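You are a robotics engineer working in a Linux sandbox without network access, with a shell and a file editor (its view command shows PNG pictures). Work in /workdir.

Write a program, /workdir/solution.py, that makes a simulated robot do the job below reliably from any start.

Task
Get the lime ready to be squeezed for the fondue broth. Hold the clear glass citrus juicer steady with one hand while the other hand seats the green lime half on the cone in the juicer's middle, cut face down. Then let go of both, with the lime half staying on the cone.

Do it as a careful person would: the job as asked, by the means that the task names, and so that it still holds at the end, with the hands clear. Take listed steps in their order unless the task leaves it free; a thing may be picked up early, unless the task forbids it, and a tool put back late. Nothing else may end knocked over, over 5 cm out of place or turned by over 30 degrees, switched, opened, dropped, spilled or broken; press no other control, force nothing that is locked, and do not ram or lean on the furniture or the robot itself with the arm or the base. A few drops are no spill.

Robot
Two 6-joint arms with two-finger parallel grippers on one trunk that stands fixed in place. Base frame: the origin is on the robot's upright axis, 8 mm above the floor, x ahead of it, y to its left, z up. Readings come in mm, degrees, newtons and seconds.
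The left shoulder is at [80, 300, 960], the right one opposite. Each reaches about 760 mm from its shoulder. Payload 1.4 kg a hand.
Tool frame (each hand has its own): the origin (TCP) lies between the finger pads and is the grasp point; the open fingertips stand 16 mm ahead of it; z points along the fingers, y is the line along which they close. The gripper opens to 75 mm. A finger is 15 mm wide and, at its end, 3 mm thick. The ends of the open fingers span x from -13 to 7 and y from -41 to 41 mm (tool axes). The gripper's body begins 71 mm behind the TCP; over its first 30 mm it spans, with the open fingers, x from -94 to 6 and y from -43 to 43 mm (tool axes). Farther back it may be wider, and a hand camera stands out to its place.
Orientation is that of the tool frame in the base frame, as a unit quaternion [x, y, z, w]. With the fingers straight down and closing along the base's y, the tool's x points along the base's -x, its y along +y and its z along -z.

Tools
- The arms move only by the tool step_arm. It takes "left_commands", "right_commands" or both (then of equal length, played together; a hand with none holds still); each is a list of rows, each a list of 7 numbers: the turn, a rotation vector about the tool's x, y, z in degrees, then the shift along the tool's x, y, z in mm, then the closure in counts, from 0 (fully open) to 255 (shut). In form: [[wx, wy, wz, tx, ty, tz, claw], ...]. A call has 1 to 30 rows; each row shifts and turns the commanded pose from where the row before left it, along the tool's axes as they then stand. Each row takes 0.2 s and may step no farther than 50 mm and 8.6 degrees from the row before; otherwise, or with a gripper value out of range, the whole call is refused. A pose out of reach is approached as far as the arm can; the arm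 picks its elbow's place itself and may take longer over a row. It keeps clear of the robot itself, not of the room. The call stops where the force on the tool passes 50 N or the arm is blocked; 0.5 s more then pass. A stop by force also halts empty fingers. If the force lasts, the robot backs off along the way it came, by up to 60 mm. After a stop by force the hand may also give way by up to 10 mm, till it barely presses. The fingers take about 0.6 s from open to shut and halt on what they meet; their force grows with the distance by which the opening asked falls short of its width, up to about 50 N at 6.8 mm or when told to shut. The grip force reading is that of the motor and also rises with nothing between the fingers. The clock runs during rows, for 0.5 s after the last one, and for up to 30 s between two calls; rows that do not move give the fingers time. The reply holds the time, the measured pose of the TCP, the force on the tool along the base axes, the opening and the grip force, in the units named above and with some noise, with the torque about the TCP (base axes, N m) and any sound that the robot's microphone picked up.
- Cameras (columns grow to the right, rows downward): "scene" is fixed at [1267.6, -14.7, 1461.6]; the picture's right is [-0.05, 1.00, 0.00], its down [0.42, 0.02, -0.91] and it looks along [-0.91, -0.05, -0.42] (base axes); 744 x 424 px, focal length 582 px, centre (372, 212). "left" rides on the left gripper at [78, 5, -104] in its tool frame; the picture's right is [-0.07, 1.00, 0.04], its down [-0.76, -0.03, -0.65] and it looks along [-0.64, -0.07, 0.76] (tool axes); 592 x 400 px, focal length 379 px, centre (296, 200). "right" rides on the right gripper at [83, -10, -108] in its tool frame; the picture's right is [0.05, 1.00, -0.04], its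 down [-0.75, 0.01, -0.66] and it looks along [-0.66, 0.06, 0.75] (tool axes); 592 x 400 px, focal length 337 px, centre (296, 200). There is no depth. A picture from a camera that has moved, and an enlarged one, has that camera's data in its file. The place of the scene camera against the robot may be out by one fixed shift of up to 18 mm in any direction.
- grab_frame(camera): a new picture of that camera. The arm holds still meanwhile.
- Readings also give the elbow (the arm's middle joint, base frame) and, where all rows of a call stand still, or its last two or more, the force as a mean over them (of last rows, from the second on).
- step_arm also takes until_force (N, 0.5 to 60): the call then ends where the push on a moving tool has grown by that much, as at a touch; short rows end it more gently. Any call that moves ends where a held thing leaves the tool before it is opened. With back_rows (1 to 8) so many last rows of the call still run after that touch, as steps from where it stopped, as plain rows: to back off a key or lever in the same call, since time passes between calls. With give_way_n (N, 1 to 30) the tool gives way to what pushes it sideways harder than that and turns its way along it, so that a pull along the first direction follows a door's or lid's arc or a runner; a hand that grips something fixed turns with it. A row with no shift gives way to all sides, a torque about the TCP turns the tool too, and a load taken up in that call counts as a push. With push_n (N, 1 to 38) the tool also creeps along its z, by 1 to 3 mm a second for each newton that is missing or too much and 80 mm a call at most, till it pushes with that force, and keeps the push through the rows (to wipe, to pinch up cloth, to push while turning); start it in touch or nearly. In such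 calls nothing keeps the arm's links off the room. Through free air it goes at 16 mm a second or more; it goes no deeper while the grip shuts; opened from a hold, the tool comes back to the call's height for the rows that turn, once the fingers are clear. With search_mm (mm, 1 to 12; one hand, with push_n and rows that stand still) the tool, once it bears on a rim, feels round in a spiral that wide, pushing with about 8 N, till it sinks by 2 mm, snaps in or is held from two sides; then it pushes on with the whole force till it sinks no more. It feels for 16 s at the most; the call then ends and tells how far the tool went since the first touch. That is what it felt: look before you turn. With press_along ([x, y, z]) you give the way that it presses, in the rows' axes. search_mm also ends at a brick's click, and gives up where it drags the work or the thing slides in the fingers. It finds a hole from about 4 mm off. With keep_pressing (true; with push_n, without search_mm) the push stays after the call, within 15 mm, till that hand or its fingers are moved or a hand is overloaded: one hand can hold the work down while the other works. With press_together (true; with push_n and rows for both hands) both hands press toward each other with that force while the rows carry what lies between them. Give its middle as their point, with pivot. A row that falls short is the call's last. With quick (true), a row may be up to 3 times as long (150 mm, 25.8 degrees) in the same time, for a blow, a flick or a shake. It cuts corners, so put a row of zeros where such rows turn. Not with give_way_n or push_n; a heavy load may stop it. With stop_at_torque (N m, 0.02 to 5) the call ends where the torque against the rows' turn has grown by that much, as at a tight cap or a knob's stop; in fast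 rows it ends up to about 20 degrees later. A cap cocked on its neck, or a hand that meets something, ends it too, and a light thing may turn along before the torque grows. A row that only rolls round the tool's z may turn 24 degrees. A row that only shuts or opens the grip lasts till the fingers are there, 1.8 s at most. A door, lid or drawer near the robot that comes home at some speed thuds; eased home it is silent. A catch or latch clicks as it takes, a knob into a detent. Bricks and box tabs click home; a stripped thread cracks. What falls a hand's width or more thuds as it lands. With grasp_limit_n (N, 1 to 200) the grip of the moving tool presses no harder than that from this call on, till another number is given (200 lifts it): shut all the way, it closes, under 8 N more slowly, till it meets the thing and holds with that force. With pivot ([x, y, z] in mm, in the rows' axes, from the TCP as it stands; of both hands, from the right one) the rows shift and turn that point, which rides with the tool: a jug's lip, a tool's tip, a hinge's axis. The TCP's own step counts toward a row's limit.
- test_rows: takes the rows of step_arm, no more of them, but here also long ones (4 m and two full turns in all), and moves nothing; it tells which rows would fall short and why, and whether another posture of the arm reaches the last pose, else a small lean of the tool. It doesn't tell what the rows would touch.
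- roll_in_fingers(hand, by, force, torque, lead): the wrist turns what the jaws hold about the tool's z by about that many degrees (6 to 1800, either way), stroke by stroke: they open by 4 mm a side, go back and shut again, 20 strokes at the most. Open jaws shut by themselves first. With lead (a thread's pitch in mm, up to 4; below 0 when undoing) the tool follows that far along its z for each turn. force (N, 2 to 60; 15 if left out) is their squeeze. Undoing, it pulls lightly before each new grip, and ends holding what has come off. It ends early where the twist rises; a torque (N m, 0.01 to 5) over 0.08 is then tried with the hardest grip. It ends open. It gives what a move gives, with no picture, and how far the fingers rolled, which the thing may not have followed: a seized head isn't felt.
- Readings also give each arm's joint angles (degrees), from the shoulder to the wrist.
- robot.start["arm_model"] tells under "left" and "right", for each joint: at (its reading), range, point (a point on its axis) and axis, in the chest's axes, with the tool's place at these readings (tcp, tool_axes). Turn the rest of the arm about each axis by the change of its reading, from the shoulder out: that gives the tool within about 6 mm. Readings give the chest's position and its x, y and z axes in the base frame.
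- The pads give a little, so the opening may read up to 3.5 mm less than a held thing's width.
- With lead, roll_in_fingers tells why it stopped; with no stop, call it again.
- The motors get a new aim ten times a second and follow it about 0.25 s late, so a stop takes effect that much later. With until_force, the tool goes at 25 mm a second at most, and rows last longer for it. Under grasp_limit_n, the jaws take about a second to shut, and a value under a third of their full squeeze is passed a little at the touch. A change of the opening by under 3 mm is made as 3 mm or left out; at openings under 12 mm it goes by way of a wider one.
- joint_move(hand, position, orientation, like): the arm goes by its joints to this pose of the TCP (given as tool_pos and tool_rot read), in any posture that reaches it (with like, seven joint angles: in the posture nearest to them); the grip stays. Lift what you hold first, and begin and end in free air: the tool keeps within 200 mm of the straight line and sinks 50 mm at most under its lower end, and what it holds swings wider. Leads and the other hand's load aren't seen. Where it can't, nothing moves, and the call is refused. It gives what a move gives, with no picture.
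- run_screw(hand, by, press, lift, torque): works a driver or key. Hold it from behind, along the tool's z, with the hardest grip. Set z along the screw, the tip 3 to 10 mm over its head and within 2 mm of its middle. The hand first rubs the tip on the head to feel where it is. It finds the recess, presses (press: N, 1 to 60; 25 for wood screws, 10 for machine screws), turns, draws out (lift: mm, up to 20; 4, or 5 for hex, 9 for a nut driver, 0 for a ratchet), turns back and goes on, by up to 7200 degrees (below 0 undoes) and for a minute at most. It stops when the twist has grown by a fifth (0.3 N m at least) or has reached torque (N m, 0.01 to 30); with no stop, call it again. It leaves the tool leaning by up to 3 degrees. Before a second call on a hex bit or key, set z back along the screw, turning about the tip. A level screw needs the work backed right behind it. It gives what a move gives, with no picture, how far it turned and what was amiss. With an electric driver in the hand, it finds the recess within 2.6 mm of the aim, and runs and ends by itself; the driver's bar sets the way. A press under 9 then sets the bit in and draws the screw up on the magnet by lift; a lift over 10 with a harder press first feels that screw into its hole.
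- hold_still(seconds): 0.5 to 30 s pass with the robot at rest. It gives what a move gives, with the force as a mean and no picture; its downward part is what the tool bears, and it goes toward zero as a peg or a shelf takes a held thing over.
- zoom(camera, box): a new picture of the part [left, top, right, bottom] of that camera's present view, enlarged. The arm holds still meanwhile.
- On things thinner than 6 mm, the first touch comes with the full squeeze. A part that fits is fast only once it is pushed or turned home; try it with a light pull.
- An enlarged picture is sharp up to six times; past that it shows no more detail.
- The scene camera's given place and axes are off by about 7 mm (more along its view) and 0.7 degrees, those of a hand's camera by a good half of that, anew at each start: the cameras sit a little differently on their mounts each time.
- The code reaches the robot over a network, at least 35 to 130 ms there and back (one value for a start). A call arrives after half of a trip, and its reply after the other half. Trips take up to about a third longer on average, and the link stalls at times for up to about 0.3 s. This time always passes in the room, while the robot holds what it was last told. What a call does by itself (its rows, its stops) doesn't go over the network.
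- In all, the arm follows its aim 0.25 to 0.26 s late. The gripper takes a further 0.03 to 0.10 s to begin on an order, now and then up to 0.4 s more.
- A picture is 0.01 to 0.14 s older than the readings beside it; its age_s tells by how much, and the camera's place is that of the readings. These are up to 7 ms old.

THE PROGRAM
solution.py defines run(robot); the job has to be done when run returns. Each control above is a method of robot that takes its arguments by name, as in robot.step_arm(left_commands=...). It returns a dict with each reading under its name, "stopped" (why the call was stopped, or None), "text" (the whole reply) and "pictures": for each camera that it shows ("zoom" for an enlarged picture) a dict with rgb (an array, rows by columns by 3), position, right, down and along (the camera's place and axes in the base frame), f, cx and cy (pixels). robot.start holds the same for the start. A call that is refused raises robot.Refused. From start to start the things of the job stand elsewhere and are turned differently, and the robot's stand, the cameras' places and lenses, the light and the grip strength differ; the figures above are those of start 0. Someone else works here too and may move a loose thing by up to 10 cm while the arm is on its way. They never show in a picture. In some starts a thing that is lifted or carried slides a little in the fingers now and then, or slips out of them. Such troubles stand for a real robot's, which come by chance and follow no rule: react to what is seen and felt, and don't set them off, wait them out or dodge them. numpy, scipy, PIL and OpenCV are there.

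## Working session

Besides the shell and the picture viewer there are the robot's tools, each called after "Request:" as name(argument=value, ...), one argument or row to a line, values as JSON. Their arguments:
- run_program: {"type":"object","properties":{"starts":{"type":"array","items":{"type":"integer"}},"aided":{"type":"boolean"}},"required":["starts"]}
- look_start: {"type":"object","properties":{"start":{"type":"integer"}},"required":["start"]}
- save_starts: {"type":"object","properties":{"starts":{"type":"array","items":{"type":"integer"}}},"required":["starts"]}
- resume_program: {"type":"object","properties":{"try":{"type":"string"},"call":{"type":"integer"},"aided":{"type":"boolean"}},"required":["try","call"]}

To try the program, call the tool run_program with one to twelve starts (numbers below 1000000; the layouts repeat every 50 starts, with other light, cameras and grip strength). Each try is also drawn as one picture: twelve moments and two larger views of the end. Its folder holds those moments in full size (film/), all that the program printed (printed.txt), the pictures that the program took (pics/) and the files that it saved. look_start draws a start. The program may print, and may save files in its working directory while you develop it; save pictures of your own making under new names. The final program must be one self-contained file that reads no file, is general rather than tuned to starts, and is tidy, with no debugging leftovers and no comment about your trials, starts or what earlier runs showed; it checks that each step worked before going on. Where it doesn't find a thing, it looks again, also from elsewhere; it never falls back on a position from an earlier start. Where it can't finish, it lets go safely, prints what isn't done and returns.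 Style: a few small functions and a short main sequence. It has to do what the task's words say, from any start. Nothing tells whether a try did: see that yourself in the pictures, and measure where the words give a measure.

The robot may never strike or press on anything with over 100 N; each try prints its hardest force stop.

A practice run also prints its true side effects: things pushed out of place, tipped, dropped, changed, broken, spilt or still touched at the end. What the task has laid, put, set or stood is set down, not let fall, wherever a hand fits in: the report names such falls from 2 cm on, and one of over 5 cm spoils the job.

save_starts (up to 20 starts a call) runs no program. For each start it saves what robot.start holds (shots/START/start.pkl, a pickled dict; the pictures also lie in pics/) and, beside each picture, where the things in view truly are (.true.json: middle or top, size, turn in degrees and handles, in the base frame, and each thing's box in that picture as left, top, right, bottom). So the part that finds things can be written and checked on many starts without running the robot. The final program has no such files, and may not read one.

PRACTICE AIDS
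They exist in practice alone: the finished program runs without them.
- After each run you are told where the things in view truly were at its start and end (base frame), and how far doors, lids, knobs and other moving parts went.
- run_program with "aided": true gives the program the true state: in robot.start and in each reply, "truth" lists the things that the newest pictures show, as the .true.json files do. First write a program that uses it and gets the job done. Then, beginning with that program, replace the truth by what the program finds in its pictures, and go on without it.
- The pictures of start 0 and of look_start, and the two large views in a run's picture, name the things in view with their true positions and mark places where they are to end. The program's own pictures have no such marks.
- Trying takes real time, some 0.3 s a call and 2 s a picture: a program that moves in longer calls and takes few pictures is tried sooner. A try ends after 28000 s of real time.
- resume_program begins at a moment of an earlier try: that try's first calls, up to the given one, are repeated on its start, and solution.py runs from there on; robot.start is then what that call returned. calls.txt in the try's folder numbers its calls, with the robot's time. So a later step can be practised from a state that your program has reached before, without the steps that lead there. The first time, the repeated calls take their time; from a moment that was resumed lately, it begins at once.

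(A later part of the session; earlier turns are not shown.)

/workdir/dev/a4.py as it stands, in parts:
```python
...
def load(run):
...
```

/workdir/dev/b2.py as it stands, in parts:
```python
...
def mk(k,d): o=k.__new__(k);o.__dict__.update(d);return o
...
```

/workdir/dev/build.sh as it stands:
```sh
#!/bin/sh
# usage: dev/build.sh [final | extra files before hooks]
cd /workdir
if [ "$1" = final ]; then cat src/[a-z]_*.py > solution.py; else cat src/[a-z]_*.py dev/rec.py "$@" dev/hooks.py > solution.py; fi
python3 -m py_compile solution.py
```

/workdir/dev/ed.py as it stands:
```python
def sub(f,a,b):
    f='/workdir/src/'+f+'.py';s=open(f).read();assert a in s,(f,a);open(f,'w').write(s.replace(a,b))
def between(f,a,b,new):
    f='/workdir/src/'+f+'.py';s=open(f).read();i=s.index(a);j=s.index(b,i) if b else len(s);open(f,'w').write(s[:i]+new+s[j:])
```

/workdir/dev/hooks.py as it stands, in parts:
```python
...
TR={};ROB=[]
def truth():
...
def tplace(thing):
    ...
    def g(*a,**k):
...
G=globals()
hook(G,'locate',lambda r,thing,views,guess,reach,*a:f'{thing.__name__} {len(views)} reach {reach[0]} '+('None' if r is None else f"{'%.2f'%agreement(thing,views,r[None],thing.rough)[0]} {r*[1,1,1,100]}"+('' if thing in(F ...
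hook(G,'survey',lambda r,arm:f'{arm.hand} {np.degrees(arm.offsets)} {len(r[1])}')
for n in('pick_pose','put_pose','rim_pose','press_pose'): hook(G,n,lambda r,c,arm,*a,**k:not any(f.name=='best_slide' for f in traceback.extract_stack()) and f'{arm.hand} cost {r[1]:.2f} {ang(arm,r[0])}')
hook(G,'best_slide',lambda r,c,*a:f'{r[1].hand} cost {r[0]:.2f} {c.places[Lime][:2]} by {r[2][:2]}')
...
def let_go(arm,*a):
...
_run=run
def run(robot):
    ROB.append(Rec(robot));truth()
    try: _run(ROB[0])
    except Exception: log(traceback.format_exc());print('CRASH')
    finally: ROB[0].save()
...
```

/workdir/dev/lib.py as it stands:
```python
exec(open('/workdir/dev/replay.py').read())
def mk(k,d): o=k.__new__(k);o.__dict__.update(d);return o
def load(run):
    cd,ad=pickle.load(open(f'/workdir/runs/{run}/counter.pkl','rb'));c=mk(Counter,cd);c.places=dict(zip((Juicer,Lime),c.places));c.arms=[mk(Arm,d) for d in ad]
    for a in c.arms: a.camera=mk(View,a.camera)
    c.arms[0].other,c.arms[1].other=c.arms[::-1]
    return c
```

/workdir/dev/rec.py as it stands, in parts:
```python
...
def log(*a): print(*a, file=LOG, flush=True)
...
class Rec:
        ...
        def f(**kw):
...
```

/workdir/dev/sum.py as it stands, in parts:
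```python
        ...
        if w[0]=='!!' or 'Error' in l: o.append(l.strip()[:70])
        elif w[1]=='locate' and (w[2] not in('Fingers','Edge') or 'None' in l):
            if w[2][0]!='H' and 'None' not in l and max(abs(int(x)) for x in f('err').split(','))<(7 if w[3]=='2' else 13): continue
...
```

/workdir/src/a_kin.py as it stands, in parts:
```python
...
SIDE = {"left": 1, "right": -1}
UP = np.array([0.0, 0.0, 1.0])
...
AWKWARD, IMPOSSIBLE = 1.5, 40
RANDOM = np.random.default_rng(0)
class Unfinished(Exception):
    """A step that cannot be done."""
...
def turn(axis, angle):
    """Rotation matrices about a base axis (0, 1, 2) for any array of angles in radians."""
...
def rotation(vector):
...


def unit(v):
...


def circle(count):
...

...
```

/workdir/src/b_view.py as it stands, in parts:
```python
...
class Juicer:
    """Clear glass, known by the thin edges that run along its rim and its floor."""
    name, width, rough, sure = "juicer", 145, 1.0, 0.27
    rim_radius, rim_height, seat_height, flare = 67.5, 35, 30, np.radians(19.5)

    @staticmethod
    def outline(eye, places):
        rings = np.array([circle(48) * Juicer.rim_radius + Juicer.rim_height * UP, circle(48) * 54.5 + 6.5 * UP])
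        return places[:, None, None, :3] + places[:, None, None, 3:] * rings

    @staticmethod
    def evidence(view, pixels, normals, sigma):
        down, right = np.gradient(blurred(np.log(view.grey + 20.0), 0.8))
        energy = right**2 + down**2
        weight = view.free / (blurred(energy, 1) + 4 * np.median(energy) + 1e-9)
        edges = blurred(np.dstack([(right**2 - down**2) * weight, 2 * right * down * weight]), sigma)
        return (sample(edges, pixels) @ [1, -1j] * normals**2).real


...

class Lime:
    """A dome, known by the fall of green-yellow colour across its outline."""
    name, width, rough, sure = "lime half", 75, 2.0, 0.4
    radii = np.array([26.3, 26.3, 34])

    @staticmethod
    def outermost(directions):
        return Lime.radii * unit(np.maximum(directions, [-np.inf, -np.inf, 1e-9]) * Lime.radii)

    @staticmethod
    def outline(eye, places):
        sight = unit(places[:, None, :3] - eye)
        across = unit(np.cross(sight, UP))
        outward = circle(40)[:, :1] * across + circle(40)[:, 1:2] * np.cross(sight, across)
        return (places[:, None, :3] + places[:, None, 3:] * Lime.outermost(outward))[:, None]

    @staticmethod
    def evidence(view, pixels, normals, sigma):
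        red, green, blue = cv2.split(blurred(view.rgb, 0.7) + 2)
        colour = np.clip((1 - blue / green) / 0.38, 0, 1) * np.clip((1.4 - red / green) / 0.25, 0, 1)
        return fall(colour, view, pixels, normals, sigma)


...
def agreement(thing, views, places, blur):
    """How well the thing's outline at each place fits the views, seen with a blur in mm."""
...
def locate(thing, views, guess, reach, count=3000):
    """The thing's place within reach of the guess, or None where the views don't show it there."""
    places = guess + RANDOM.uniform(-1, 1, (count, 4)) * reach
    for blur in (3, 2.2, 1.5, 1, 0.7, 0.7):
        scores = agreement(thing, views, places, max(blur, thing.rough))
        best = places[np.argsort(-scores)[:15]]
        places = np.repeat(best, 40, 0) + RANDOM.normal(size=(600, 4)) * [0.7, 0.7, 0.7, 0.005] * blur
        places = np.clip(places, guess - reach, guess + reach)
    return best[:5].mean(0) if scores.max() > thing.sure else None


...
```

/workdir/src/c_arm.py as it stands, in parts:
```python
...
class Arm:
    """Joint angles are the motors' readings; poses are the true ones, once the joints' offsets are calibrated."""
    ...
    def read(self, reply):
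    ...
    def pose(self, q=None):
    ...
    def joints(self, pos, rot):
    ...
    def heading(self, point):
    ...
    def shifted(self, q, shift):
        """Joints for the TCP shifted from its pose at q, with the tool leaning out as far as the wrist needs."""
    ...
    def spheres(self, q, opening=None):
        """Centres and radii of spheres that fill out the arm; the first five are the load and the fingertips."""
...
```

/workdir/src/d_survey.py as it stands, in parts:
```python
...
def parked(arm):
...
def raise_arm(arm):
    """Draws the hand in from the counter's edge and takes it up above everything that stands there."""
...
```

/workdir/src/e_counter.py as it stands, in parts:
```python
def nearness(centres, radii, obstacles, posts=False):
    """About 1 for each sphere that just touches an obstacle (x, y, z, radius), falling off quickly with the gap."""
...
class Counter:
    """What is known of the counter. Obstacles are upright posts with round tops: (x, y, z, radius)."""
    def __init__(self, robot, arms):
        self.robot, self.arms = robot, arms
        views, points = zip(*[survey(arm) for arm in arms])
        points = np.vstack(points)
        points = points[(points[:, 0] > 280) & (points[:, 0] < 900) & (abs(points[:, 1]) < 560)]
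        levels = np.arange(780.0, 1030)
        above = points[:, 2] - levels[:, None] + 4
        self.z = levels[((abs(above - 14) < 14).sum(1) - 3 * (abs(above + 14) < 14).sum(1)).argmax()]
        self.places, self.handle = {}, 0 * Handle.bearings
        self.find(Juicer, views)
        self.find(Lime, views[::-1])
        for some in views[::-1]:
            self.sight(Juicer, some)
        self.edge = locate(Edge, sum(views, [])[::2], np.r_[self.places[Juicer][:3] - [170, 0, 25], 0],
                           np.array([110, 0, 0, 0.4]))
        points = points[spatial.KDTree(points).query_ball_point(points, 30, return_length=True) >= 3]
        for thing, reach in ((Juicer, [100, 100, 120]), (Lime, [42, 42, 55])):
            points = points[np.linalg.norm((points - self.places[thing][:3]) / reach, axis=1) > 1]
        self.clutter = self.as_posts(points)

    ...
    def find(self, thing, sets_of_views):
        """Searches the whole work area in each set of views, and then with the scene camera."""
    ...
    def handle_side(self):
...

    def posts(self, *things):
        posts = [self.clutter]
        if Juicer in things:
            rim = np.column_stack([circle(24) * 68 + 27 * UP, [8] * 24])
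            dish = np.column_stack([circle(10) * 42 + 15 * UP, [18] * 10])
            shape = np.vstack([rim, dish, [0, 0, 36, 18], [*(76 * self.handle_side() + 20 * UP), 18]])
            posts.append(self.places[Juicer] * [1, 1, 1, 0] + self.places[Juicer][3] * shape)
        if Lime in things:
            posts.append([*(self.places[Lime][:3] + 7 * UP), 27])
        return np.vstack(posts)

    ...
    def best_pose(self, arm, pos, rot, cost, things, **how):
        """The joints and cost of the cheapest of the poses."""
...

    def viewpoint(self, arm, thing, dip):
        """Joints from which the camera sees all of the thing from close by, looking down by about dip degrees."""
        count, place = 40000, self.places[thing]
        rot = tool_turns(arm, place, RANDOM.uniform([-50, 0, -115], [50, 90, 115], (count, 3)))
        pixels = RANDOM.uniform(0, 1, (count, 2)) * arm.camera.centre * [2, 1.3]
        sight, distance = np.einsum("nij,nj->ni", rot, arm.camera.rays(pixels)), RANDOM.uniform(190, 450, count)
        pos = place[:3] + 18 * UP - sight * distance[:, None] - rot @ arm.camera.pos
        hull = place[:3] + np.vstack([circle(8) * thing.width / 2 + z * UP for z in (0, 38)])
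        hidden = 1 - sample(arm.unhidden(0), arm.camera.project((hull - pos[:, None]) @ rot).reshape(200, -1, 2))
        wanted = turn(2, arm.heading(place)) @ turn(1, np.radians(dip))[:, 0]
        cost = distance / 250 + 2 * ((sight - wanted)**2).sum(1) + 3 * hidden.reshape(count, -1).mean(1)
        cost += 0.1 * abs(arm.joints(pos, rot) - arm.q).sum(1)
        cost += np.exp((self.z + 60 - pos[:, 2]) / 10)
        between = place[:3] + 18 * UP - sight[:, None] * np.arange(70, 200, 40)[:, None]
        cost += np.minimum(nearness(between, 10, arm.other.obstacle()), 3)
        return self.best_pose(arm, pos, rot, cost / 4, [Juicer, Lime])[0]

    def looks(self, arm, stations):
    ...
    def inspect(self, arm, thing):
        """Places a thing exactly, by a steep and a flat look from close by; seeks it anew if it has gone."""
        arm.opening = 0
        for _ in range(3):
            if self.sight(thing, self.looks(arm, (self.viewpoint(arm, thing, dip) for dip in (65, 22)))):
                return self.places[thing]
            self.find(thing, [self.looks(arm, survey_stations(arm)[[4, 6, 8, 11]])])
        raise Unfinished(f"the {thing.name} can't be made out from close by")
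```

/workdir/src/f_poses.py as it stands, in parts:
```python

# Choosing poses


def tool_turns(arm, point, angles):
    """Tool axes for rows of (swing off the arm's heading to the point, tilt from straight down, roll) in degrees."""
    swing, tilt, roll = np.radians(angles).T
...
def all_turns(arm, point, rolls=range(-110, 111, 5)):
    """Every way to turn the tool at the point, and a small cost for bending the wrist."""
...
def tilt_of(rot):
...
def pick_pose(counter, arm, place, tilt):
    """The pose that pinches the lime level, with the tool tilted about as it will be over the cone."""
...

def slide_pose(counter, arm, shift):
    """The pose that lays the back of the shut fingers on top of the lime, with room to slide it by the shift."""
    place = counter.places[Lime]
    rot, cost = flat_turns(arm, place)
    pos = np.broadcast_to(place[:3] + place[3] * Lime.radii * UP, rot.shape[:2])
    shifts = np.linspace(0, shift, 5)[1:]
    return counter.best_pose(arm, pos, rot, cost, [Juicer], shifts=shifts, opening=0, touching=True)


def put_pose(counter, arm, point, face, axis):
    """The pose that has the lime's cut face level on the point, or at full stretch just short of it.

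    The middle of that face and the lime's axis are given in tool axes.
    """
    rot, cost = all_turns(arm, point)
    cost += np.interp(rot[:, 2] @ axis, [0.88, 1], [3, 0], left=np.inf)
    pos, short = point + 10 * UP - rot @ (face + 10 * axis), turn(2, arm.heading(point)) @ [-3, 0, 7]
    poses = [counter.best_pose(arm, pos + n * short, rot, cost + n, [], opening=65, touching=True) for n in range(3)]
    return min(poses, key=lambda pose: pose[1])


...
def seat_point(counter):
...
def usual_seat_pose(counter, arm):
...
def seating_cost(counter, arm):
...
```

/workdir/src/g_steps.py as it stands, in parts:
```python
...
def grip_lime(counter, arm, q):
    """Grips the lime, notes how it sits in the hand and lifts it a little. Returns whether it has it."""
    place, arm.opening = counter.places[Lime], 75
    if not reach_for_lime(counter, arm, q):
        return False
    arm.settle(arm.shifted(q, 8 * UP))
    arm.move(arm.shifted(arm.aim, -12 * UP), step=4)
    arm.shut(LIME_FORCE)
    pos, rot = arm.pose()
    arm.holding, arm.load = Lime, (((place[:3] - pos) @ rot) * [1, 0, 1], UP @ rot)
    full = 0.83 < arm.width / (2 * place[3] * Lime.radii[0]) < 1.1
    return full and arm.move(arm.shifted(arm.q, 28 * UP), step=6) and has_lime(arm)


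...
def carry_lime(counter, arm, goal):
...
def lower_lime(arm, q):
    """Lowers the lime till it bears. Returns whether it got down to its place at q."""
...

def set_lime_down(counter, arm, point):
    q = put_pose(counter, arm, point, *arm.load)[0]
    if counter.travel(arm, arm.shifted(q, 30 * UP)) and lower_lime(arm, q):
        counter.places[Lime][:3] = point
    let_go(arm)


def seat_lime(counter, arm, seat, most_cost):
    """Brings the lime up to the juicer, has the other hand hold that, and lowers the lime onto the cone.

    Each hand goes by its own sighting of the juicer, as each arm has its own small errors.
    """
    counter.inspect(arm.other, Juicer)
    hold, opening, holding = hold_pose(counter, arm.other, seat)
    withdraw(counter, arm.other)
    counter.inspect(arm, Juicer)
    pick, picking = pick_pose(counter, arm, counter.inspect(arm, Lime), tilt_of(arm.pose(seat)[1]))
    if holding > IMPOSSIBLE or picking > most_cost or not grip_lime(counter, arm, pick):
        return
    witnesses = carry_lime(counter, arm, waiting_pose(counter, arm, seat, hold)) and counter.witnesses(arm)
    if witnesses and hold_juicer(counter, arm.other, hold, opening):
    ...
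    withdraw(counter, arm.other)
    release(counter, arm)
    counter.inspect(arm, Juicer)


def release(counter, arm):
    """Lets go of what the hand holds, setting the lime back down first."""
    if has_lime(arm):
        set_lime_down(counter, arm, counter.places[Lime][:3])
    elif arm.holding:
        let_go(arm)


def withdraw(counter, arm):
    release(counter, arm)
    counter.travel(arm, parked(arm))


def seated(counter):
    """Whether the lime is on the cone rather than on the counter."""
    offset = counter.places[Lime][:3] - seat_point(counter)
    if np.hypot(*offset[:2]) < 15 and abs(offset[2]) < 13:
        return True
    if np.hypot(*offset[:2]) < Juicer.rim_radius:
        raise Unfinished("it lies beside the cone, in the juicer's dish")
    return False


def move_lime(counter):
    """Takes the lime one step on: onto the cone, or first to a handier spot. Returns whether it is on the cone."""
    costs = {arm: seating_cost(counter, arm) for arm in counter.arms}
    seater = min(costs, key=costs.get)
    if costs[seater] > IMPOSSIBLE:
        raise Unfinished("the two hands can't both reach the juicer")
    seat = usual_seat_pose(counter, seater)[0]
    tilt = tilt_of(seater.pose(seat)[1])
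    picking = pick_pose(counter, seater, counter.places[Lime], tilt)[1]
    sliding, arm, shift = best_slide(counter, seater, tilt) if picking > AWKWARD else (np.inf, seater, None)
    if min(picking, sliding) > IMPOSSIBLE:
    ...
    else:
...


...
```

View /tmp/m.png

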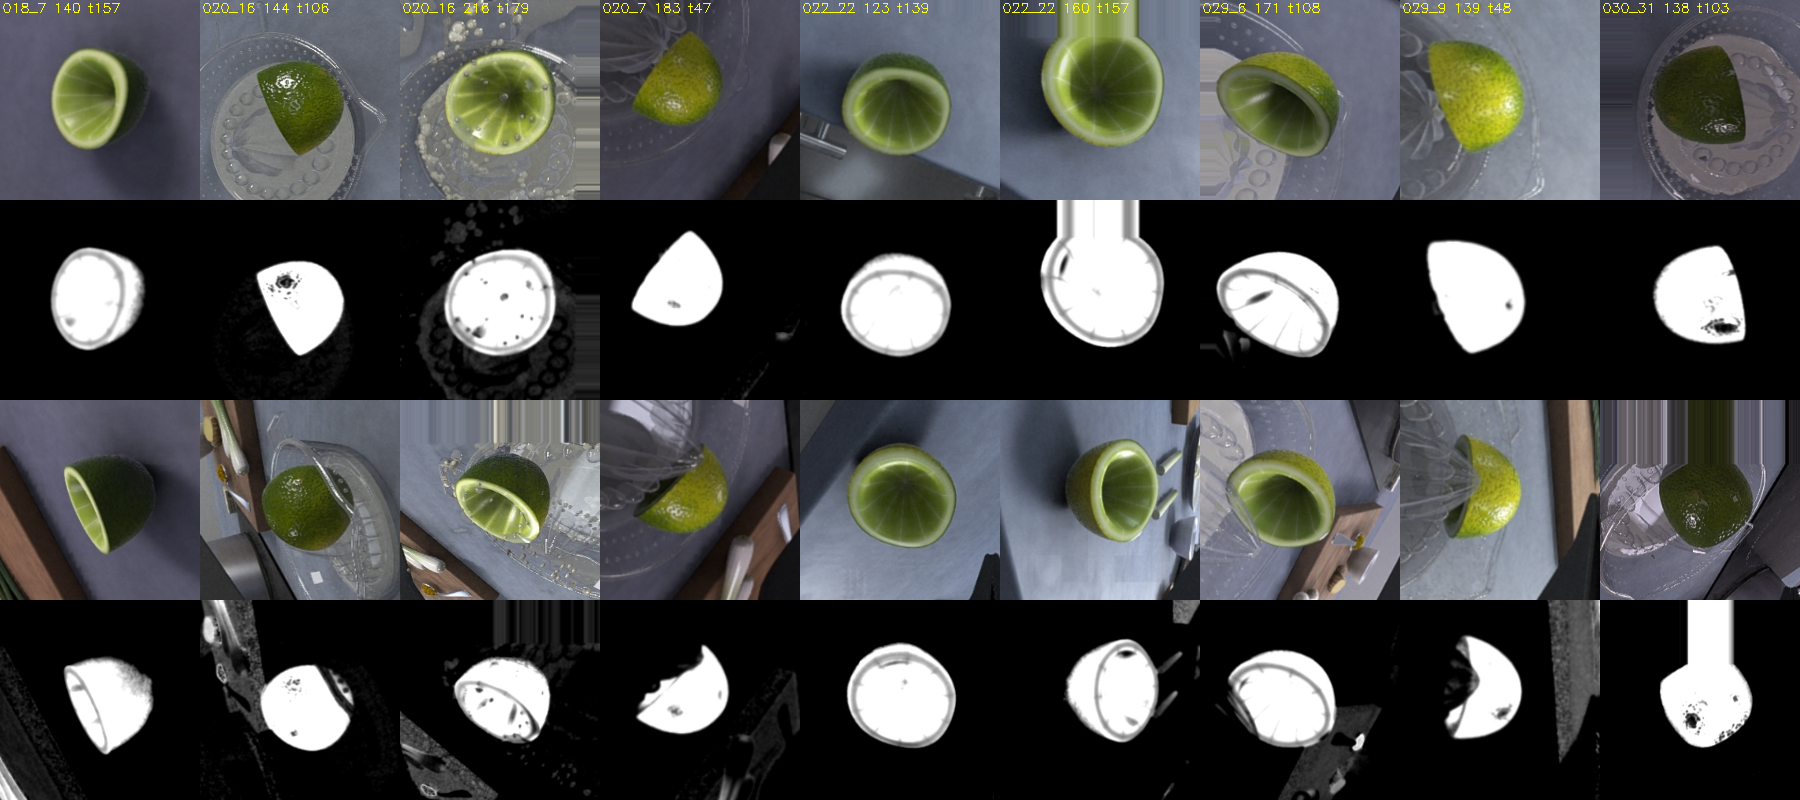

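```bash
cd /workdir && cat > dev/b5.py <<'E'
"""carries: length, time and whether they ended in a slip"""
import pickle,sys,glob,numpy as np
for pre in sys.argv[1:]:
  for d in sorted(glob.glob(f'runs/{pre}*/calls.pkl')):
    o=[];S={};last={};slip=False
    for n,(name,kw,r) in enumerate(pickle.load(open(d,'rb'))):
        if name!='step_arm': continue
        for h in('left','right'):
            if h+'_commands' not in kw: continue
            p,w=np.array(r[h+'_tool_pos']),r[h+'_grip_width'];shut=kw[h+'_commands'][-1][6]==255
            if h in S:
                S[h][0]+=np.linalg.norm(p-last[h])
                if not shut or w<25: o.append(f"{'SLIP' if shut else 'ok'} {S[h][0]:.0f}mm {r['t']-S[h][1]:.0f}s");slip|=shut;del S[h]
            elif shut and 35<w<58 and 'grasp_limit_n' in kw: S[h]=[0,r['t']]
            last[h]=p
    if slip or int(d.split('start')[1][:-10]) in(6,7,9,31,52,55): print(d[5:-10],*o,sep=' | ')
E
python3 dev/b5.py 01[2-9] 02 03; grep "^X" runs/03[12]*/log.txt | cut -c6-220
```

```text
018_start7 | SLIP 77mm 33s
019_start7 | SLIP 66mm 5s | ok 55mm 10s | SLIP 20mm 4s
020_start7 | ok 295mm 58s
022_start22 | SLIP 275mm 6s | ok 248mm 25s | ok 123mm 24s | ok 63mm 17s | ok 117mm 23s | ok 72mm 18s
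022_start6 | ok 180mm 18s | ok 92mm 26s
022_start9 | ok 284mm 29s
028_start9
029_start6 | SLIP 648mm 53s
029_start9 | ok 614mm 61s
030_start31 | SLIP 243mm 45s
030_start9 | SLIP 197mm 8s | ok 1393mm 103s | ok 1000mm 104s
031_start31 | SLIP 226mm 7s
032_start31 | SLIP 822mm 19s | ok 1022mm 34s | SLIP 626mm 15s | ok 141mm 10s | SLIP 574mm 16s
033_start31 | SLIP 71mm 5s | ok 315mm 43s
033_start6 | ok 554mm 45s
033_start9 | SLIP 211mm 10s | ok 364mm 59s
035_start52 | ok 347mm 49s
037_start55 | SLIP 30mm 4s | ok 283mm 43s
032_start31/log.txt:X 0 42.6 [ 3.  1. -0.] t2 42.6 [ 2. -2. -1.] t0 42.6 [ 2.  0. -0.] t1 42.6 [ 2. -2. -1.] t0 42.6 [ 2.  0. -0.] t1 42.6 [ 2. -2. -1.] t0 14.1 [22. 14. 13.] t0
032_start31/log.txt:X lost L-J [  82. -240.    0.] tiltL 0 J [450.  69. 838.] 0
032_start31/log.txt:X 1 43.5 [ 1. -0. -0.] t0 43.5 [-0. -2. -0.] t0 43.5 [ 1. -1. -0.] t0 43.5 [-0. -3. -1.] t0 42.6 [ 3.  0. -0.] t3 42.6 [ 2. -2. -0.] t2 42.6 [3. 0. 0.] t3 42.6 [ 2. -2. -1.] t2
032_start31/log.txt:X 2 42.2 [ 2. -1. -0.] t2 41.9 [ 3. -2. -1.] t2 41.9 [ 4. -0.  0.] t3 41.9 [ 4. -2. -1.] t2 22.1 [22.  9. 15.] t0
032_start31/log.txt:X lost L-J [  79. -352.    0.] tiltL 0 J [450.  69. 838.] 0
032_start31/log.txt:X 3 26.9 [19. -0. 22.] t0
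032_start31/log.txt:X lost L-J [  77. -471.    0.] tiltL 0 J [450.  69. 838.] 0
032_start31/log.txt:X 4 42.2 [ 5.  1. -1.] t4 42.6 [ 3. -3.  0.] t4 42.2 [ 4.  1. -0.] t3 42.6 [ 4. -3. -0.] t4 14.4 [25.  4. 15.] t0
032_start31/log.txt:X lost L-J [  70. -578.    0.] tiltL 0 J [450.  69. 838.] 0
```

```bash
cd /workdir && python3 - <<'E'
import sys;sys.path.insert(0,'dev')
from ed import *
between('b_view','class Lime:','''    @staticmethod
    def evidence(view, pixels, normals, sigma):
        red,''','''class Lime:
    """A dome, known by the fall of green-yellow colour across its outline.

    Where it has fallen over, its place is followed by its turn about its middle, round the base's x and y.
    """
    name, width, rough, sure = "lime half", 75, 2.0, 0.4
    radii, middle = np.array([26.3, 26.3, 34]), 12

    @staticmethod
    def axes(places):
        return rotation(places[..., 4:] @ np.eye(places.shape[-1] - 4, 3))

    @staticmethod
    def outline(eye, places):
        sight, axes = unit(places[:, None, :3] - eye), Lime.axes(places)
        across = unit(np.cross(sight, UP))
        outward = (circle(40)[:, :1] * across + circle(40)[:, 1:2] * np.cross(sight, across)) @ axes
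        outermost = Lime.radii * unit(np.maximum(outward, [-np.inf, -np.inf, 1e-9]) * Lime.radii)
        turned = (outermost - Lime.middle * UP) @ axes.swapaxes(1, 2) + Lime.middle * UP
        return (places[:, None, :3] + places[:, None, 3:4] * turned)[:, None]

''')
between('b_view','''    places = guess + RANDOM.uniform(-1, 1, (count, 4)) * reach''','''        places = np.clip(places, guess''','''    reach = np.pad(reach, (0, len(guess) - len(reach)))
    jitter = np.array([0.7, 0.7, 0.7, 0.005, 3, 3])[:len(guess)]
    places = guess + RANDOM.uniform(-1, 1, (count, len(guess))) * reach
    for blur in (3, 2.2, 1.5, 1, 0.7, 0.7):
        scores = agreement(thing, views, places, max(blur, thing.rough))
        best = places[np.argsort(-scores)[:15]]
        places = RANDOM.normal(np.repeat(best, 40, 0), jitter * blur)
''')
E
sed -n '/^def locate/,/^def follow/p' src/b_view.py; cat > dev/b6.py <<'E'
exec(open('dev/b2.py').read().split("if __name")[0])
import time
O=pickle.load(open('dev/LS.pkl','rb'));Lime.sure=-9;U=[]
for run,n,V,guess,reach,r,t,tilt in O[int(sys.argv[1])::2]:
    V=[mk(View,v) for v in V]
    if len(V)==4 and tilt>25: p=locate(Lime,V,guess,reach,30000);print('wide',run,n,tilt,agreement(Lime,V,p[None],2),(p-t)[:3].round())
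    if len(V)!=2 or abs(guess-t).max()>40 or (tilt<=20 and int(run[:3])<29): continue
    p=locate(Lime,V,guess,reach,8000);t0=time.time();f=locate(Lime,V,np.r_[p,0,0],[12,12,12,0,180,180],20000);t0=time.time()-t0
    a,b=[agreement(Lime,V,x[None],2)[0] for x in(p,f)];ax=Lime.axes(f)[:,2];ft=np.degrees(np.arccos(ax[2]))
    if tilt>20: print(run,n,tilt,'%.2f %.2f fit %.0f az %.0f'%(a,b,ft,np.degrees(np.arctan2(ax[1],ax[0]))),(f[:3]+12*UP+5*ax-t[:3]-17*UP).round(),(f[:3]-p[:3]).round())
    else: U.append([b-a,a,ft,tilt])
U=np.array(U);print(len(U),t0);print(U[np.argsort(-U[:,0])[:6]].round(2).tolist());print(U[np.argsort(-U[:,2])[:6]].round(2).tolist())
E
export OMP_NUM_THREADS=1; python3 dev/b6.py 0 > /tmp/1 & python3 dev/b6.py 1 > /tmp/2; wait; sort /tmp/1 /tmp/2
```

```text
def locate(thing, views, guess, reach, count=3000):
    """The thing's place within reach of the guess, or None where the views don't show it there."""
    reach = np.pad(reach, (0, len(guess) - len(reach)))
    jitter = np.array([0.7, 0.7, 0.7, 0.005, 3, 3])[:len(guess)]
    places = guess + RANDOM.uniform(-1, 1, (count, len(guess))) * reach
    for blur in (3, 2.2, 1.5, 1, 0.7, 0.7):
        scores = agreement(thing, views, places, max(blur, thing.rough))
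        best = places[np.argsort(-scores)[:15]]
        places = RANDOM.normal(np.repeat(best, 40, 0), jitter * blur)
        places = np.clip(places, guess - reach, guess + reach)
    return best[:5].mean(0) if scores.max() > thing.sure else None


def follow_corners(views, free):
018_start7 140 157 0.51 0.68 fit 161 az 159 [-0.  3. -5.] [-3.  0. -6.]
018_start7 158 157 0.47 0.72 fit 165 az 142 [-1.  1. -2.] [-3. -1. -6.]
020_start16 144 106 0.63 0.79 fit 102 az -117 [-2. -2. -2.] [-2. -5. -6.]
020_start16 157 106 0.66 0.82 fit 104 az -117 [-1. -1. -3.] [-3. -5. -4.]
020_start16 216 179 0.52 0.24 fit 104 az 135 [-5.  4.  0.] [-2. -2. -7.]
020_start16 229 179 0.47 0.53 fit 161 az 73 [-1. -0. -3.] [-6. -8.  3.]
020_start16 289 176 0.51 0.53 fit 10 az 167 [ 0.  0. 16.] [-1. -0.  1.]
020_start16 320 176 0.51 0.56 fit 176 az 134 [-3.  0. -2.] [-4. -2. -5.]
020_start16 329 176 0.52 0.54 fit 165 az -89 [-3. -5.  1.] [-7. -6.  1.]
020_start16 342 176 0.49 0.48 fit 180 az -149 [-1. -0. -4.] [-3. -4. -5.]
020_start7 183 47 0.54 0.67 fit 38 az 11 [-10.  -3.   8.] [-2. -0.  1.]
020_start7 190 47 0.61 0.82 fit 43 az 12 [ 4. -0.  2.] [-1.  1.  1.]
020_start7 207 48 0.74 0.85 fit 169 az -34 [  2.  -9. -14.] [-1.  2. -8.]
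020_start7 238 48 0.49 0.72 fit 49 az 90 [-3. -0.  7.] [-4. -1.  2.]
020_start7 255 47 0.65 0.70 fit 167 az 36 [ 4. -4. -7.] [-3. -2. -5.]
022_start22 123 139 0.54 0.46 fit 22 az 174 [-8.  6. 14.] [-3.  3. -4.]
022_start22 130 139 0.57 0.72 fit 143 az -13 [ 3.  0. -3.] [ 2.  2. -7.]
022_start22 160 157 0.47 0.70 fit 157 az -21 [2. 6. 5.] [-1.  2. -6.]
022_start22 167 157 0.51 0.25 fit 55 az 145 [-4.  7. 11.] [  2.  -0. -12.]
022_start22 198 157 0.46 0.64 fit 155 az 6 [3. 6. 4.] [-10.  11.   1.]
022_start22 205 157 0.53 0.22 fit 58 az 141 [-9. -0.  8.] [-8. -4. -2.]
022_start22 231 157 0.56 0.65 fit 159 az -40 [-7. -6.  3.] [-2. -4. -4.]
022_start22 238 157 0.41 0.58 fit 157 az 22 [7. 5. 3.] [1. 8. 3.]
022_start22 256 157 0.63 0.75 fit 158 az -16 [3. 1. 1.] [ 2.  2. -8.]
022_start22 288 157 0.54 0.61 fit 65 az -176 [-14.   0.  20.] [-7. -1. -2.]
022_start22 295 157 0.58 0.70 fit 158 az -43 [-2. -2. -2.] [-5. -5. -1.]
022_start22 321 157 0.61 0.74 fit 158 az -42 [-3. -1. -2.] [-2. -4. -4.]
029_start6 171 108 0.31 0.70 fit 114 az 26 [ 6.  2. -7.] [-9.  0. 12.]
029_start6 189 108 0.44 0.76 fit 111 az 30 [ 2.  3. -3.] [-4.  6.  5.]
029_start9 139 48 0.59 0.82 fit 45 az -29 [ 1.  4. -2.] [ 1. -0. -1.]
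030_start31 138 103 0.50 0.37 fit 156 az 47 [3. 4. 0.] [-5. -4. -1.]
030_start9 136 139 0.52 0.80 fit 140 az 70 [ 1.  6. -3.] [-4.  5. -2.]
030_start9 149 139 0.54 0.84 fit 141 az 69 [ 1.  6. -3.] [-4.  6. -1.]
030_start9 221 139 0.48 0.77 fit 142 az 74 [ 3.  6. -6.] [-2.  5. -5.]
030_start9 234 139 0.57 0.69 fit 142 az 82 [-2. -0. -4.] [-12.  -2.   3.]
030_start9 348 157 0.18 0.73 fit 146 az -176 [-5.  1. -0.] [-5. 10. -0.]
29 0.42139148712158203
49 0.37956762313842773
[[0.02, 0.78, 149.01, 0.0], [0.03, 0.69, 148.93, 0.0], [0.03, 0.73, 147.63, 2.0], [-0.01, 0.76, 147.16, 0.0], [0.07, 0.7, 145.93, 0.0], [0.02, 0.78, 142.92, 0.0]]
[[0.04, 0.73, 145.4, 0.0], [0.11, 0.68, 142.2, 2.0], [0.02, 0.69, 135.76, 0.0], [-0.02, 0.77, 69.5, 0.0], [0.03, 0.73, 65.0, 0.0], [0.08, 0.67, 14.43, 0.0]]
[[0.09, 0.61, 138.41, 0.0], [0.07, 0.7, 145.93, 0.0], [0.07, 0.79, 12.16, 0.0], [0.06, 0.71, 12.85, 0.0], [0.05, 0.57, 10.96, 2.0], [0.05, 0.79, 7.19, 0.0]]
[[0.11, 0.68, 142.2, 2.0], [0.08, 0.67, 14.43, 0.0], [0.05, 0.65, 9.65, 0.0], [0.05, 0.76, 11.38, 2.0], [0.05, 0.78, 7.91, 0.0], [0.04, 0.73, 145.4, 0.0]]
wide 018_start7 134 157 [0.8] [ 3.  1. 10.]
wide 018_start7 152 157 [0.78] [-1. -1. 19.]
wide 018_start7 170 157 [0.8] [4. 1. 7.]
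wide 020_start16 138 106 [0.67] [-3. -0. 14.]
wide 022_start22 117 139 [0.72] [-5.  4. 19.]
wide 022_start22 250 157 [0.73] [-1.  3. 19.]
wide 029_start6 165 108 [0.51] [ 11.   1. -14.]
wide 029_start6 183 108 [0.51] [ 1. -2.  1.]
wide 030_start9 130 139 [0.62] [-0.  2.  7.]
wide 030_start9 322 157 [0.45] [ 16.  12. -10.]
wide 030_start9 341 157 [0.45] [ 15.  13. -10.]
wide 030_start9 360 157 [0.45] [11. 10. -4.]
```

```bash
cd /workdir && cat dev/y6.py | head -30; ls dev/S | wc -l; ls runs/*/counter.pkl | wc -l; sed -n 1,14p dev/a4.py
```

```text
exec(open('/workdir/dev/lib.py').read())
import os
def calviews(run):
    f=f'dev/V/{run}.pkl';os.makedirs('dev/V',exist_ok=True)
    if not os.path.exists(f):
        A,J,L=pickle.load(open(f'dev/S/{run}.pkl','rb'));P=np.vstack([calibrate_joints(*a) for a in A]);pickle.dump((A,P,J,L),open(f,'wb'))
    return pickle.load(open(f,'rb'))
M=np.array([[0,-2.5,950],[-2.5,0,550],[0,0,1]])
def top(views,z):
    w=lambda im,v:cv2.warpPerspective(im,v.homography(z)@M,(440,280),flags=cv2.WARP_INVERSE_MAP|1)
    return np.ma.median(np.ma.array([w(v.rgb,v) for v in views],mask=[np.dstack([w(v.free,v)==0]*3) for v in views]),0).filled(0).astype(np.uint8)
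px=lambda p:tuple(np.linalg.solve(M,[p[0],p[1],1])[:2].astype(int).tolist())
if __name__=='__main__':
    ims=[]
    for run in sys.argv[1:]:
        A,P,J,L=calviews(run);im=top(A[0][1]+A[1][1],J[2]).copy()
        for y in(300,-300):
            for r,c in((640,(0,255,0)),(700,(255,255,0))): cv2.circle(im,px((60,y)),int(r/2.5),c,1)
        cv2.circle(im,px(J),27,(255,0,0),1);cv2.putText(im,run,(5,272),0,.6,(255,255,255));ims.append(im)
    mont(ims,'/tmp/m.png',3,440)
39
62
"""commanded path vs juicer: a4.py RUN hand from to"""
import glob,pickle,sys
exec(''.join(open(f).read() for f in sorted(glob.glob('src/[a-z]_*.py'))))
np.set_printoptions(precision=0,suppress=True,linewidth=200)
def load(run):
    C=pickle.load(open(f'runs/{run}/calls.pkl','rb'));cd,ad=pickle.load(open(f'runs/{run}/counter.pkl','rb'))
    def mk(k,d): o=k.__new__(k);o.__dict__.update(d);return o
    c=mk(Counter,cd);c.places=dict(zip((Juicer,Lime),c.places));c.arms=[mk(Arm,d) for d in ad]
    for a in c.arms: a.camera=mk(View,a.camera)
    c.arms[0].other,c.arms[1].other=c.arms[::-1];return C,c
if __name__=='__main__':
    C,c=load(sys.argv[1]);h=sys.argv[2];a=c.arms[h=='right'];T={}
    p=np.array(C[0][2][h+'_tool_pos']);R=Rotation.from_quat(C[0][2][h+'_tool_rot'])
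    for n,(name,kw,r) in enumerate(C):
```

```bash
cd /workdir && python3 - <<'E'
import sys;sys.path.insert(0,'dev')
from ed import *
sub('b_view','return best[:5].mean(0) if scores.max()','return best[0] if scores.max()')
sub('b_view','''    @staticmethod
    def outline(eye, places):
        sight, axes =''','''    @staticmethod
    def face(place):
        """The middle of the cut face, and the direction from there to the top of the dome."""
        axis = Lime.axes(place)[:, 2]
        return place[:3] + Lime.middle * (UP - axis), axis

    @staticmethod
    def outline(eye, places):
        sight, axes =''')
sub('f_poses','def slide_pose(','''def righting_pose(counter, arm):
    """The pose that pinches the fallen lime across its axis, as nearly as can be like an upright one."""
    face, axis = Lime.face(counter.places[Lime])
    rot, cost = all_turns(arm, face)
    cost += 30 * (rot[:, :, 1] @ axis)**2 + np.interp(axis @ rot @ USUAL_GRIP[2], [0, 0.6, 1], [8, 1, 0], left=np.inf)
    pos = np.broadcast_to(face + 8 * axis, rot.shape[:2]) - 4 * rot[:, :, 2] + 3 * UP
    return counter.best_pose(arm, pos, rot, cost, [], opening=70, touching=True)


def slide_pose(''')
sub('f_poses','def put_pose(counter, arm, point, face, axis):','def put_pose(counter, arm, point, face, axis, things=()):')
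sub('f_poses','[0.88, 1], [3, 0], left=np.inf)','[0, 0.88, 1], [60, 3, 0])')
sub('f_poses','cost + n, [], opening=65','cost + n, things, opening=65')
sub('f_poses','''# Choosing poses

''','''# Choosing poses

USUAL_GRIP = turn(1, np.radians(180 - 42))

''')
E
cat > dev/b7.py <<'E'
"""feasibility of righting"""
exec(open('dev/a4.py').read().split("if __name")[0])
for run in sys.argv[1:]:
    C,c=load(run);J=c.places[Juicer];spot=c.places[Lime][:3].copy();spot[2]=c.z
    for a in c.arms: a.q=a.aim=parked(a)
    o=[]
    for b in(120,160,200,240,280,320):
      for phi in(47,105):
        d=turn(2,np.radians(b));c.places[Lime]=np.r_[J[:3]+41*d[:,0]+24*UP,J[3],phi*d[:2,1]]
        (q,cost),a=min([(righting_pose(c,a),a) for a in c.arms],key=lambda x:x[0][1])
        if cost>40: o.append('   --------  ');continue
        pos,rot=a.pose(q);face,axis=Lime.face(c.places[Lime]);ld=((face-pos)@rot,axis@rot);q2,c2=put_pose(c,a,spot,*ld,[Juicer])
        cc,r=a.spheres(q,70);O=c.posts(Juicer)[len(c.clutter):];O=np.delete(O,range(24,34),0);v=cc[:,None]-O[:,:3];v[...,2]=np.maximum(v[...,2],0);gap=(np.linalg.norm(v,axis=-1)-r[:,None]-O[:,3]).min()
        o.append(f'{a.hand[0]}{np.degrees(tilt_of(rot)):2.0f} g{gap:3.0f} >{np.degrees(np.arccos(a.pose(q2)[1][2]@ld[1])) if c2<99 else 999:3.0f}')
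    print(run[9:],J[:2],'|'.join(o),flush=True)
E
OMP_NUM_THREADS=1 python3 dev/b7.py 037_start{50,53,54,55,57,60,61,62,63,65} 035_start52 033_start{9,31}
```

```text
50 [588. 114.] l48 g -9 > 14|r56 g-16 > 35|r50 g -6 >  0|r52 g-15 > 31|l48 g -8 > 20|l56 g-13 > 26|l38 g -7 >  6|l50 g-17 > 31|r50 g-10 >  1|r50 g-13 > 33|r60 g-14 > 25|r58 g-17 > 36
53 [545. 101.] l52 g-12 >  1|r50 g-10 > 27|r44 g -7 >  1|r52 g-10 > 26|l48 g-11 >  1|l58 g -9 > 20|l36 g -9 >  1|l50 g-10 > 29|r44 g-12 >  0|l50 g -9 > 29|r44 g -6 >  1|r50 g-10 > 25
54 [550. -48.] r38 g -8 >  1|r52 g-16 > 26|r40 g -9 >  1|r56 g-10 > 24|l46 g -7 >  1|l52 g-12 > 25|l40 g-16 >  2|l50 g-13 > 28|r36 g-12 >  1|r30 g -4 > 31|r34 g -9 >  3|r42 g-11 > 28
55 [387. 137.] l46 g -5 >  1|r52 g -9 > 29|r42 g -4 >  1|r52 g-10 > 29|l46 g -8 >  1|l42 g-14 > 25|l38 g -9 >  1|l52 g -8 > 27|r46 g -9 >  0|l52 g-10 > 26|r38 g -8 >  2|r52 g-10 > 28
57 [496. 130.] l48 g -8 > 25|r50 g -9 > 34|r42 g -4 >  0|r52 g-17 > 28|l48 g-11 > 20|l54 g-12 > 22|l36 g-11 > 17|l50 g -9 > 35|r46 g -9 >  1|r52 g-10 > 29|r40 g -7 >  4|r50 g-11 > 35
60 [503. 113.] l52 g -6 >999|r50 g-15 > 33|r42 g-16 >  1|r52 g-20 > 32|l46 g-24 >999|l56 g-12 >999|l36 g -9 >999|l52 g-19 >999|r40 g-12 >  5|l50 g-14 >999|l26 g -4 >999|r36 g -5 > 49
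61 [472. 154.] l48 g-10 >  1|r52 g -8 > 31|r40 g -6 >  3|r52 g -9 > 31|l48 g-10 >  0|l56 g-12 > 27|l38 g -9 >  2|l50 g -9 > 32|r44 g-10 >  1|l50 g-10 > 33|r34 g -9 >  7|r50 g -8 > 34
62 [490.  46.] l48 g -8 >  3|r50 g -9 > 28|r44 g -7 >  1|r54 g-10 > 27|l44 g -7 >  0|l54 g-15 > 23|l36 g -8 >  6|l50 g-10 > 28|r44 g-12 >  1|r50 g -8 > 28|r36 g-11 >  4|r50 g-11 > 28
63 [403. 108.] l48 g -6 >  1|r52 g -8 > 28|r38 g -7 >  0|r52 g -8 > 28|l44 g -6 >  0|l52 g-13 > 17|l36 g -7 >  1|l52 g -8 > 23|r44 g -9 >  0|l50 g-11 > 23|r36 g-11 >  1|r50 g -8 > 28
65 [502. 125.] l52 g-11 > 23|r50 g-11 > 36|r42 g -5 >  2|r52 g-14 > 35|l48 g-11 > 26|l56 g-10 > 25|l36 g-10 > 20|l50 g-11 > 33|r46 g -9 >  2|r52 g-18 > 29|r40 g -7 >  6|r50 g-14 > 37
52 [536.  75.] l46 g -9 >  1|r52 g-17 > 25|r44 g-15 >  1|r52 g-15 > 25|l46 g-24 >  1|l56 g-11 > 21|l34 g-10 >  0|l50 g-18 > 28|r44 g -7 >  1|r52 g-13 > 28|r42 g -9 >  4|r50 g-17 > 28
9 [652. 113.] l48 g-11 > 15|l58 g-12 > 18|r62 g-12 >  1|r52 g-13 > 22|l52 g-11 > 16|l56 g-11 > 12|l46 g-12 >  5|l52 g-19 > 27|r64 g-13 >  1|r54 g-16 > 22|l58 g -9 > 28|r64 g-15 > 46
31 [450.  69.] l48 g -7 >  1|r52 g -9 > 34|r42 g -4 >  1|r52 g-11 > 34|l44 g -6 >  0|l56 g-11 > 28|l34 g -6 >  5|l52 g -9 > 31|r46 g -9 >  0|l50 g-10 > 31|r30 g -8 >  8|r52 g-10 > 30
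```

```bash
cd /workdir && python3 - <<'E'
import sys;sys.path.insert(0,'dev')
from ed import *
sub('b_view','''67.5, 35, 30, np.radians(19.5)
''','''67.5, 35, 30, np.radians(19.5)
    wall_and_cone = np.vstack([np.column_stack([circle(24) * 68 + 27 * UP, [8] * 24]), [0, 0, 36, 18]])
    dish = np.column_stack([circle(10) * 42 + 15 * UP, [18] * 10])
''')
between('e_counter','    def posts(self, *things):','        if Lime in things:','''    def on_juicer(self, *posts):
        return self.places[Juicer] * [1, 1, 1, 0] + self.places[Juicer][3] * np.vstack(posts)

    def posts(self, *things):
        posts = [self.clutter]
        if Juicer in things:
            posts.append(self.on_juicer(Juicer.wall_and_cone, Juicer.dish, [*(76 * self.handle_side() + 20 * UP), 18]))
''')
sub('e_counter','def viewpoint(self, arm, thing, dip):','def viewpoint(self, arm, thing, dip, swing=0):')
sub('e_counter','turn(2, arm.heading(place)) @ turn(1, np.radians(dip))','turn(2, arm.heading(place) + np.radians(swing)) @ turn(1, np.radians(dip))')
sub('e_counter','''        self.find(Lime, views[::-1])
''','''        self.find(Lime, views[::-1])
        self.spot = self.places[Lime]
''')
sub('e_counter','''can't be made out from close by")
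''','''can't be made out from close by")

    def inspect_lean(self, arm):
        """Looks at the lime from three sides, and notes how it lies if it has fallen over."""
        views = self.looks(arm, (self.viewpoint(arm, Lime, *way) for way in ((28, -55), (75, 0), (28, 55))))
        place = locate(Lime, views, np.r_[self.places[Lime][:4], 0, 0], [18, 18, 18, 0, 180, 180], 30000)
        if place is not None:
            self.places[Lime] = place if np.hypot(*place[4:]) > 30 else place[:4]
''')
between('f_poses','def righting_pose','def slide_pose(','''def righting_pose(counter, arm):
    """The pose that pinches the fallen lime across its axis, as nearly as can be like an upright one."""
    face, axis = Lime.face(counter.places[Lime])
    rot, cost = all_turns(arm, face)
    usual = turn(1, np.radians(180 - 42))[2]
    cost += 30 * (rot[:, :, 1] @ axis)**2 + np.interp(axis @ rot @ usual, [0, 0.5, 1], [6, 1, 0], left=np.inf)
    pos = face + 8 * axis + 3 * UP - 4 * rot[:, :, 2]
    centres, radii = arm.spheres(arm.joints(pos, rot), 66)
    cost += nearness(centres, radii - 5, counter.on_juicer(Juicer.wall_and_cone), posts=True)
    return counter.best_pose(arm, pos, rot, cost, [], opening=70, touching=True)


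''')
sub('g_steps','''    pos, rot = arm.pose()
    arm.holding, arm.load = Lime, (((place[:3] - pos) @ rot) * [1, 0, 1], UP @ rot)
''','''    (pos, rot), (face, axis) = arm.pose(), Lime.face(place)
    arm.holding, arm.load = Lime, (((face - pos) @ rot) * [1, 0, 1], axis @ rot)
''')
between('g_steps','def set_lime_down','def seat_lime','''def set_lime_down(counter, arm):
    """Sets the lime down on the spot where it last lay on its cut face."""
    q = put_pose(counter, arm, counter.spot[:3], *arm.load, [Juicer])[0]
    if carry_lime(counter, arm, arm.shifted(q, 30 * UP)):
        lower_lime(arm, q)
        counter.places[Lime] = counter.spot.copy()
    let_go(arm)


''')
sub('g_steps','''    pick, picking = pick_pose(counter, arm, counter.inspect(arm, Lime), tilt''','''    counter.spot = counter.inspect(arm, Lime).copy()
    pick, picking = pick_pose(counter, arm, counter.spot, tilt''')
sub('g_steps','set_lime_down(counter, arm, counter.places[Lime][:3])','set_lime_down(counter, arm)')
between('g_steps','def seated(counter):','    costs = {arm','''def seated(counter):
    offset = counter.places[Lime][:3] - seat_point(counter)
    return np.hypot(*offset[:2]) < 15 and abs(offset[2]) < 13


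def right_lime(counter):
    """Takes up the fallen lime and sets it back on the counter, cut face down. Returns the arm that it used."""
    arm = min(counter.arms, key=lambda a: righting_pose(counter, a)[1] + pick_pose(counter, a, counter.spot, 0.3)[1])
    counter.inspect_lean(arm)
    q, cost = righting_pose(counter, arm)
    if cost > IMPOSSIBLE:
        raise Unfinished("it has fallen over, and neither hand can right it")
    grip_lime(counter, arm, q)
    release(counter, arm)
    return arm


def advance_lime(counter):
    """Takes the lime one step on: onto the cone, or first to a handier spot. Returns the arm that it used."""
''')
between('g_steps','''        release(counter, arm)
    counter.inspect(arm, Lime)''','def run(robot)','''        release(counter, arm)
    return arm


def move_lime(counter):
    """Does what the lime needs next and looks at the outcome. Returns whether it is on the cone."""
    fallen = counter.places[Lime][4:].any()
    arm = right_lime(counter) if fallen else advance_lime(counter)
    counter.inspect(arm, Lime)
    if not seated(counter):
        counter.inspect_lean(arm)
    withdraw(counter, arm)
    return seated(counter)


''')
E
python3 - <<'E'
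s=open('/workdir/dev/hooks.py').read()
s=s.replace("{r*[1,1,1,100]}\"+(''","{r[:4]*[1,1,1,100]}\"+(''").replace("f' err {(r-tplace(thing))*[1,1,1,100]}')))","f' err {(r[:4]-tplace(thing))*[1,1,1,100]}')+(f' lean {np.hypot(*r[4:]):.0f} {r[4:]} true {TR.get(\"lime half\",{}).get(\"tilt\")}' if len(r)>4 else '')))")
s=s.replace("for n in('pick_pose','put_pose'","for n in('righting_pose','pick_pose','put_pose'")
open('/workdir/dev/hooks.py','w').write(s)
s=open('/workdir/dev/sum.py').read()
s=s.replace("        elif w[1]=='locate' and (w[2]","        elif 'lean' in w and w[3]=='3': o.append(f'LEAN@{w[0]}({w[6][1:]}) {w[w.index(\"lean\")+1]}/{w[-1]} {f(\"err\")}')\n        elif w[1]=='locate' and (w[2]")
open('/workdir/dev/sum.py','w').write(s)
E
cat > dev/x9.py <<'E'

def run(robot):
    """practice: drop the lime over the dish on purpose, then right it; several times"""
    left, right = arms = [Arm(robot, hand) for hand in SIDE];left.other, right.other = right, left
    for arm in arms: raise_arm(arm)
    c=Counter(robot,arms);g=np.random.default_rng(int(c.z*100))
    for k in range(3):
        a=min(c.arms,key=lambda a:seating_cost(c,a));seat=usual_seat_pose(c,a)[0];c.inspect(a,Juicer);c.spot=c.inspect(a,Lime).copy()
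        if grip_lime(c,a,pick_pose(c,a,c.spot,tilt_of(a.pose(seat)[1]))[0]):
            off=turn(2,np.radians(g.uniform(110,300)))[:,0]*g.uniform(24,62)+g.uniform(32,46)*UP
            carry_lime(c,a,a.shifted(usual_seat_pose(c,a)[0],off));log('0 DROP',off);let_go(a);c.inspect(a,Juicer)
        else: release(c,a)
        c.inspect(a,Lime);c.inspect_lean(a);withdraw(c,a)
        if seated(c): return
        for j in range(3):
            if c.places[Lime][4:].any():
                try: move_lime(c)
                except Unfinished as e: print(e);[withdraw(c,a) for a in arms];return
        print(k,'tilt',truth()['lime half']['tilt'])
E
dev/build.sh && OMP_NUM_THREADS=1 python3 dev/dry.py | tail -3; dev/build.sh dev/x9.py
```

```text
The lime half sits on the cone.
cpu 44.146412117
```

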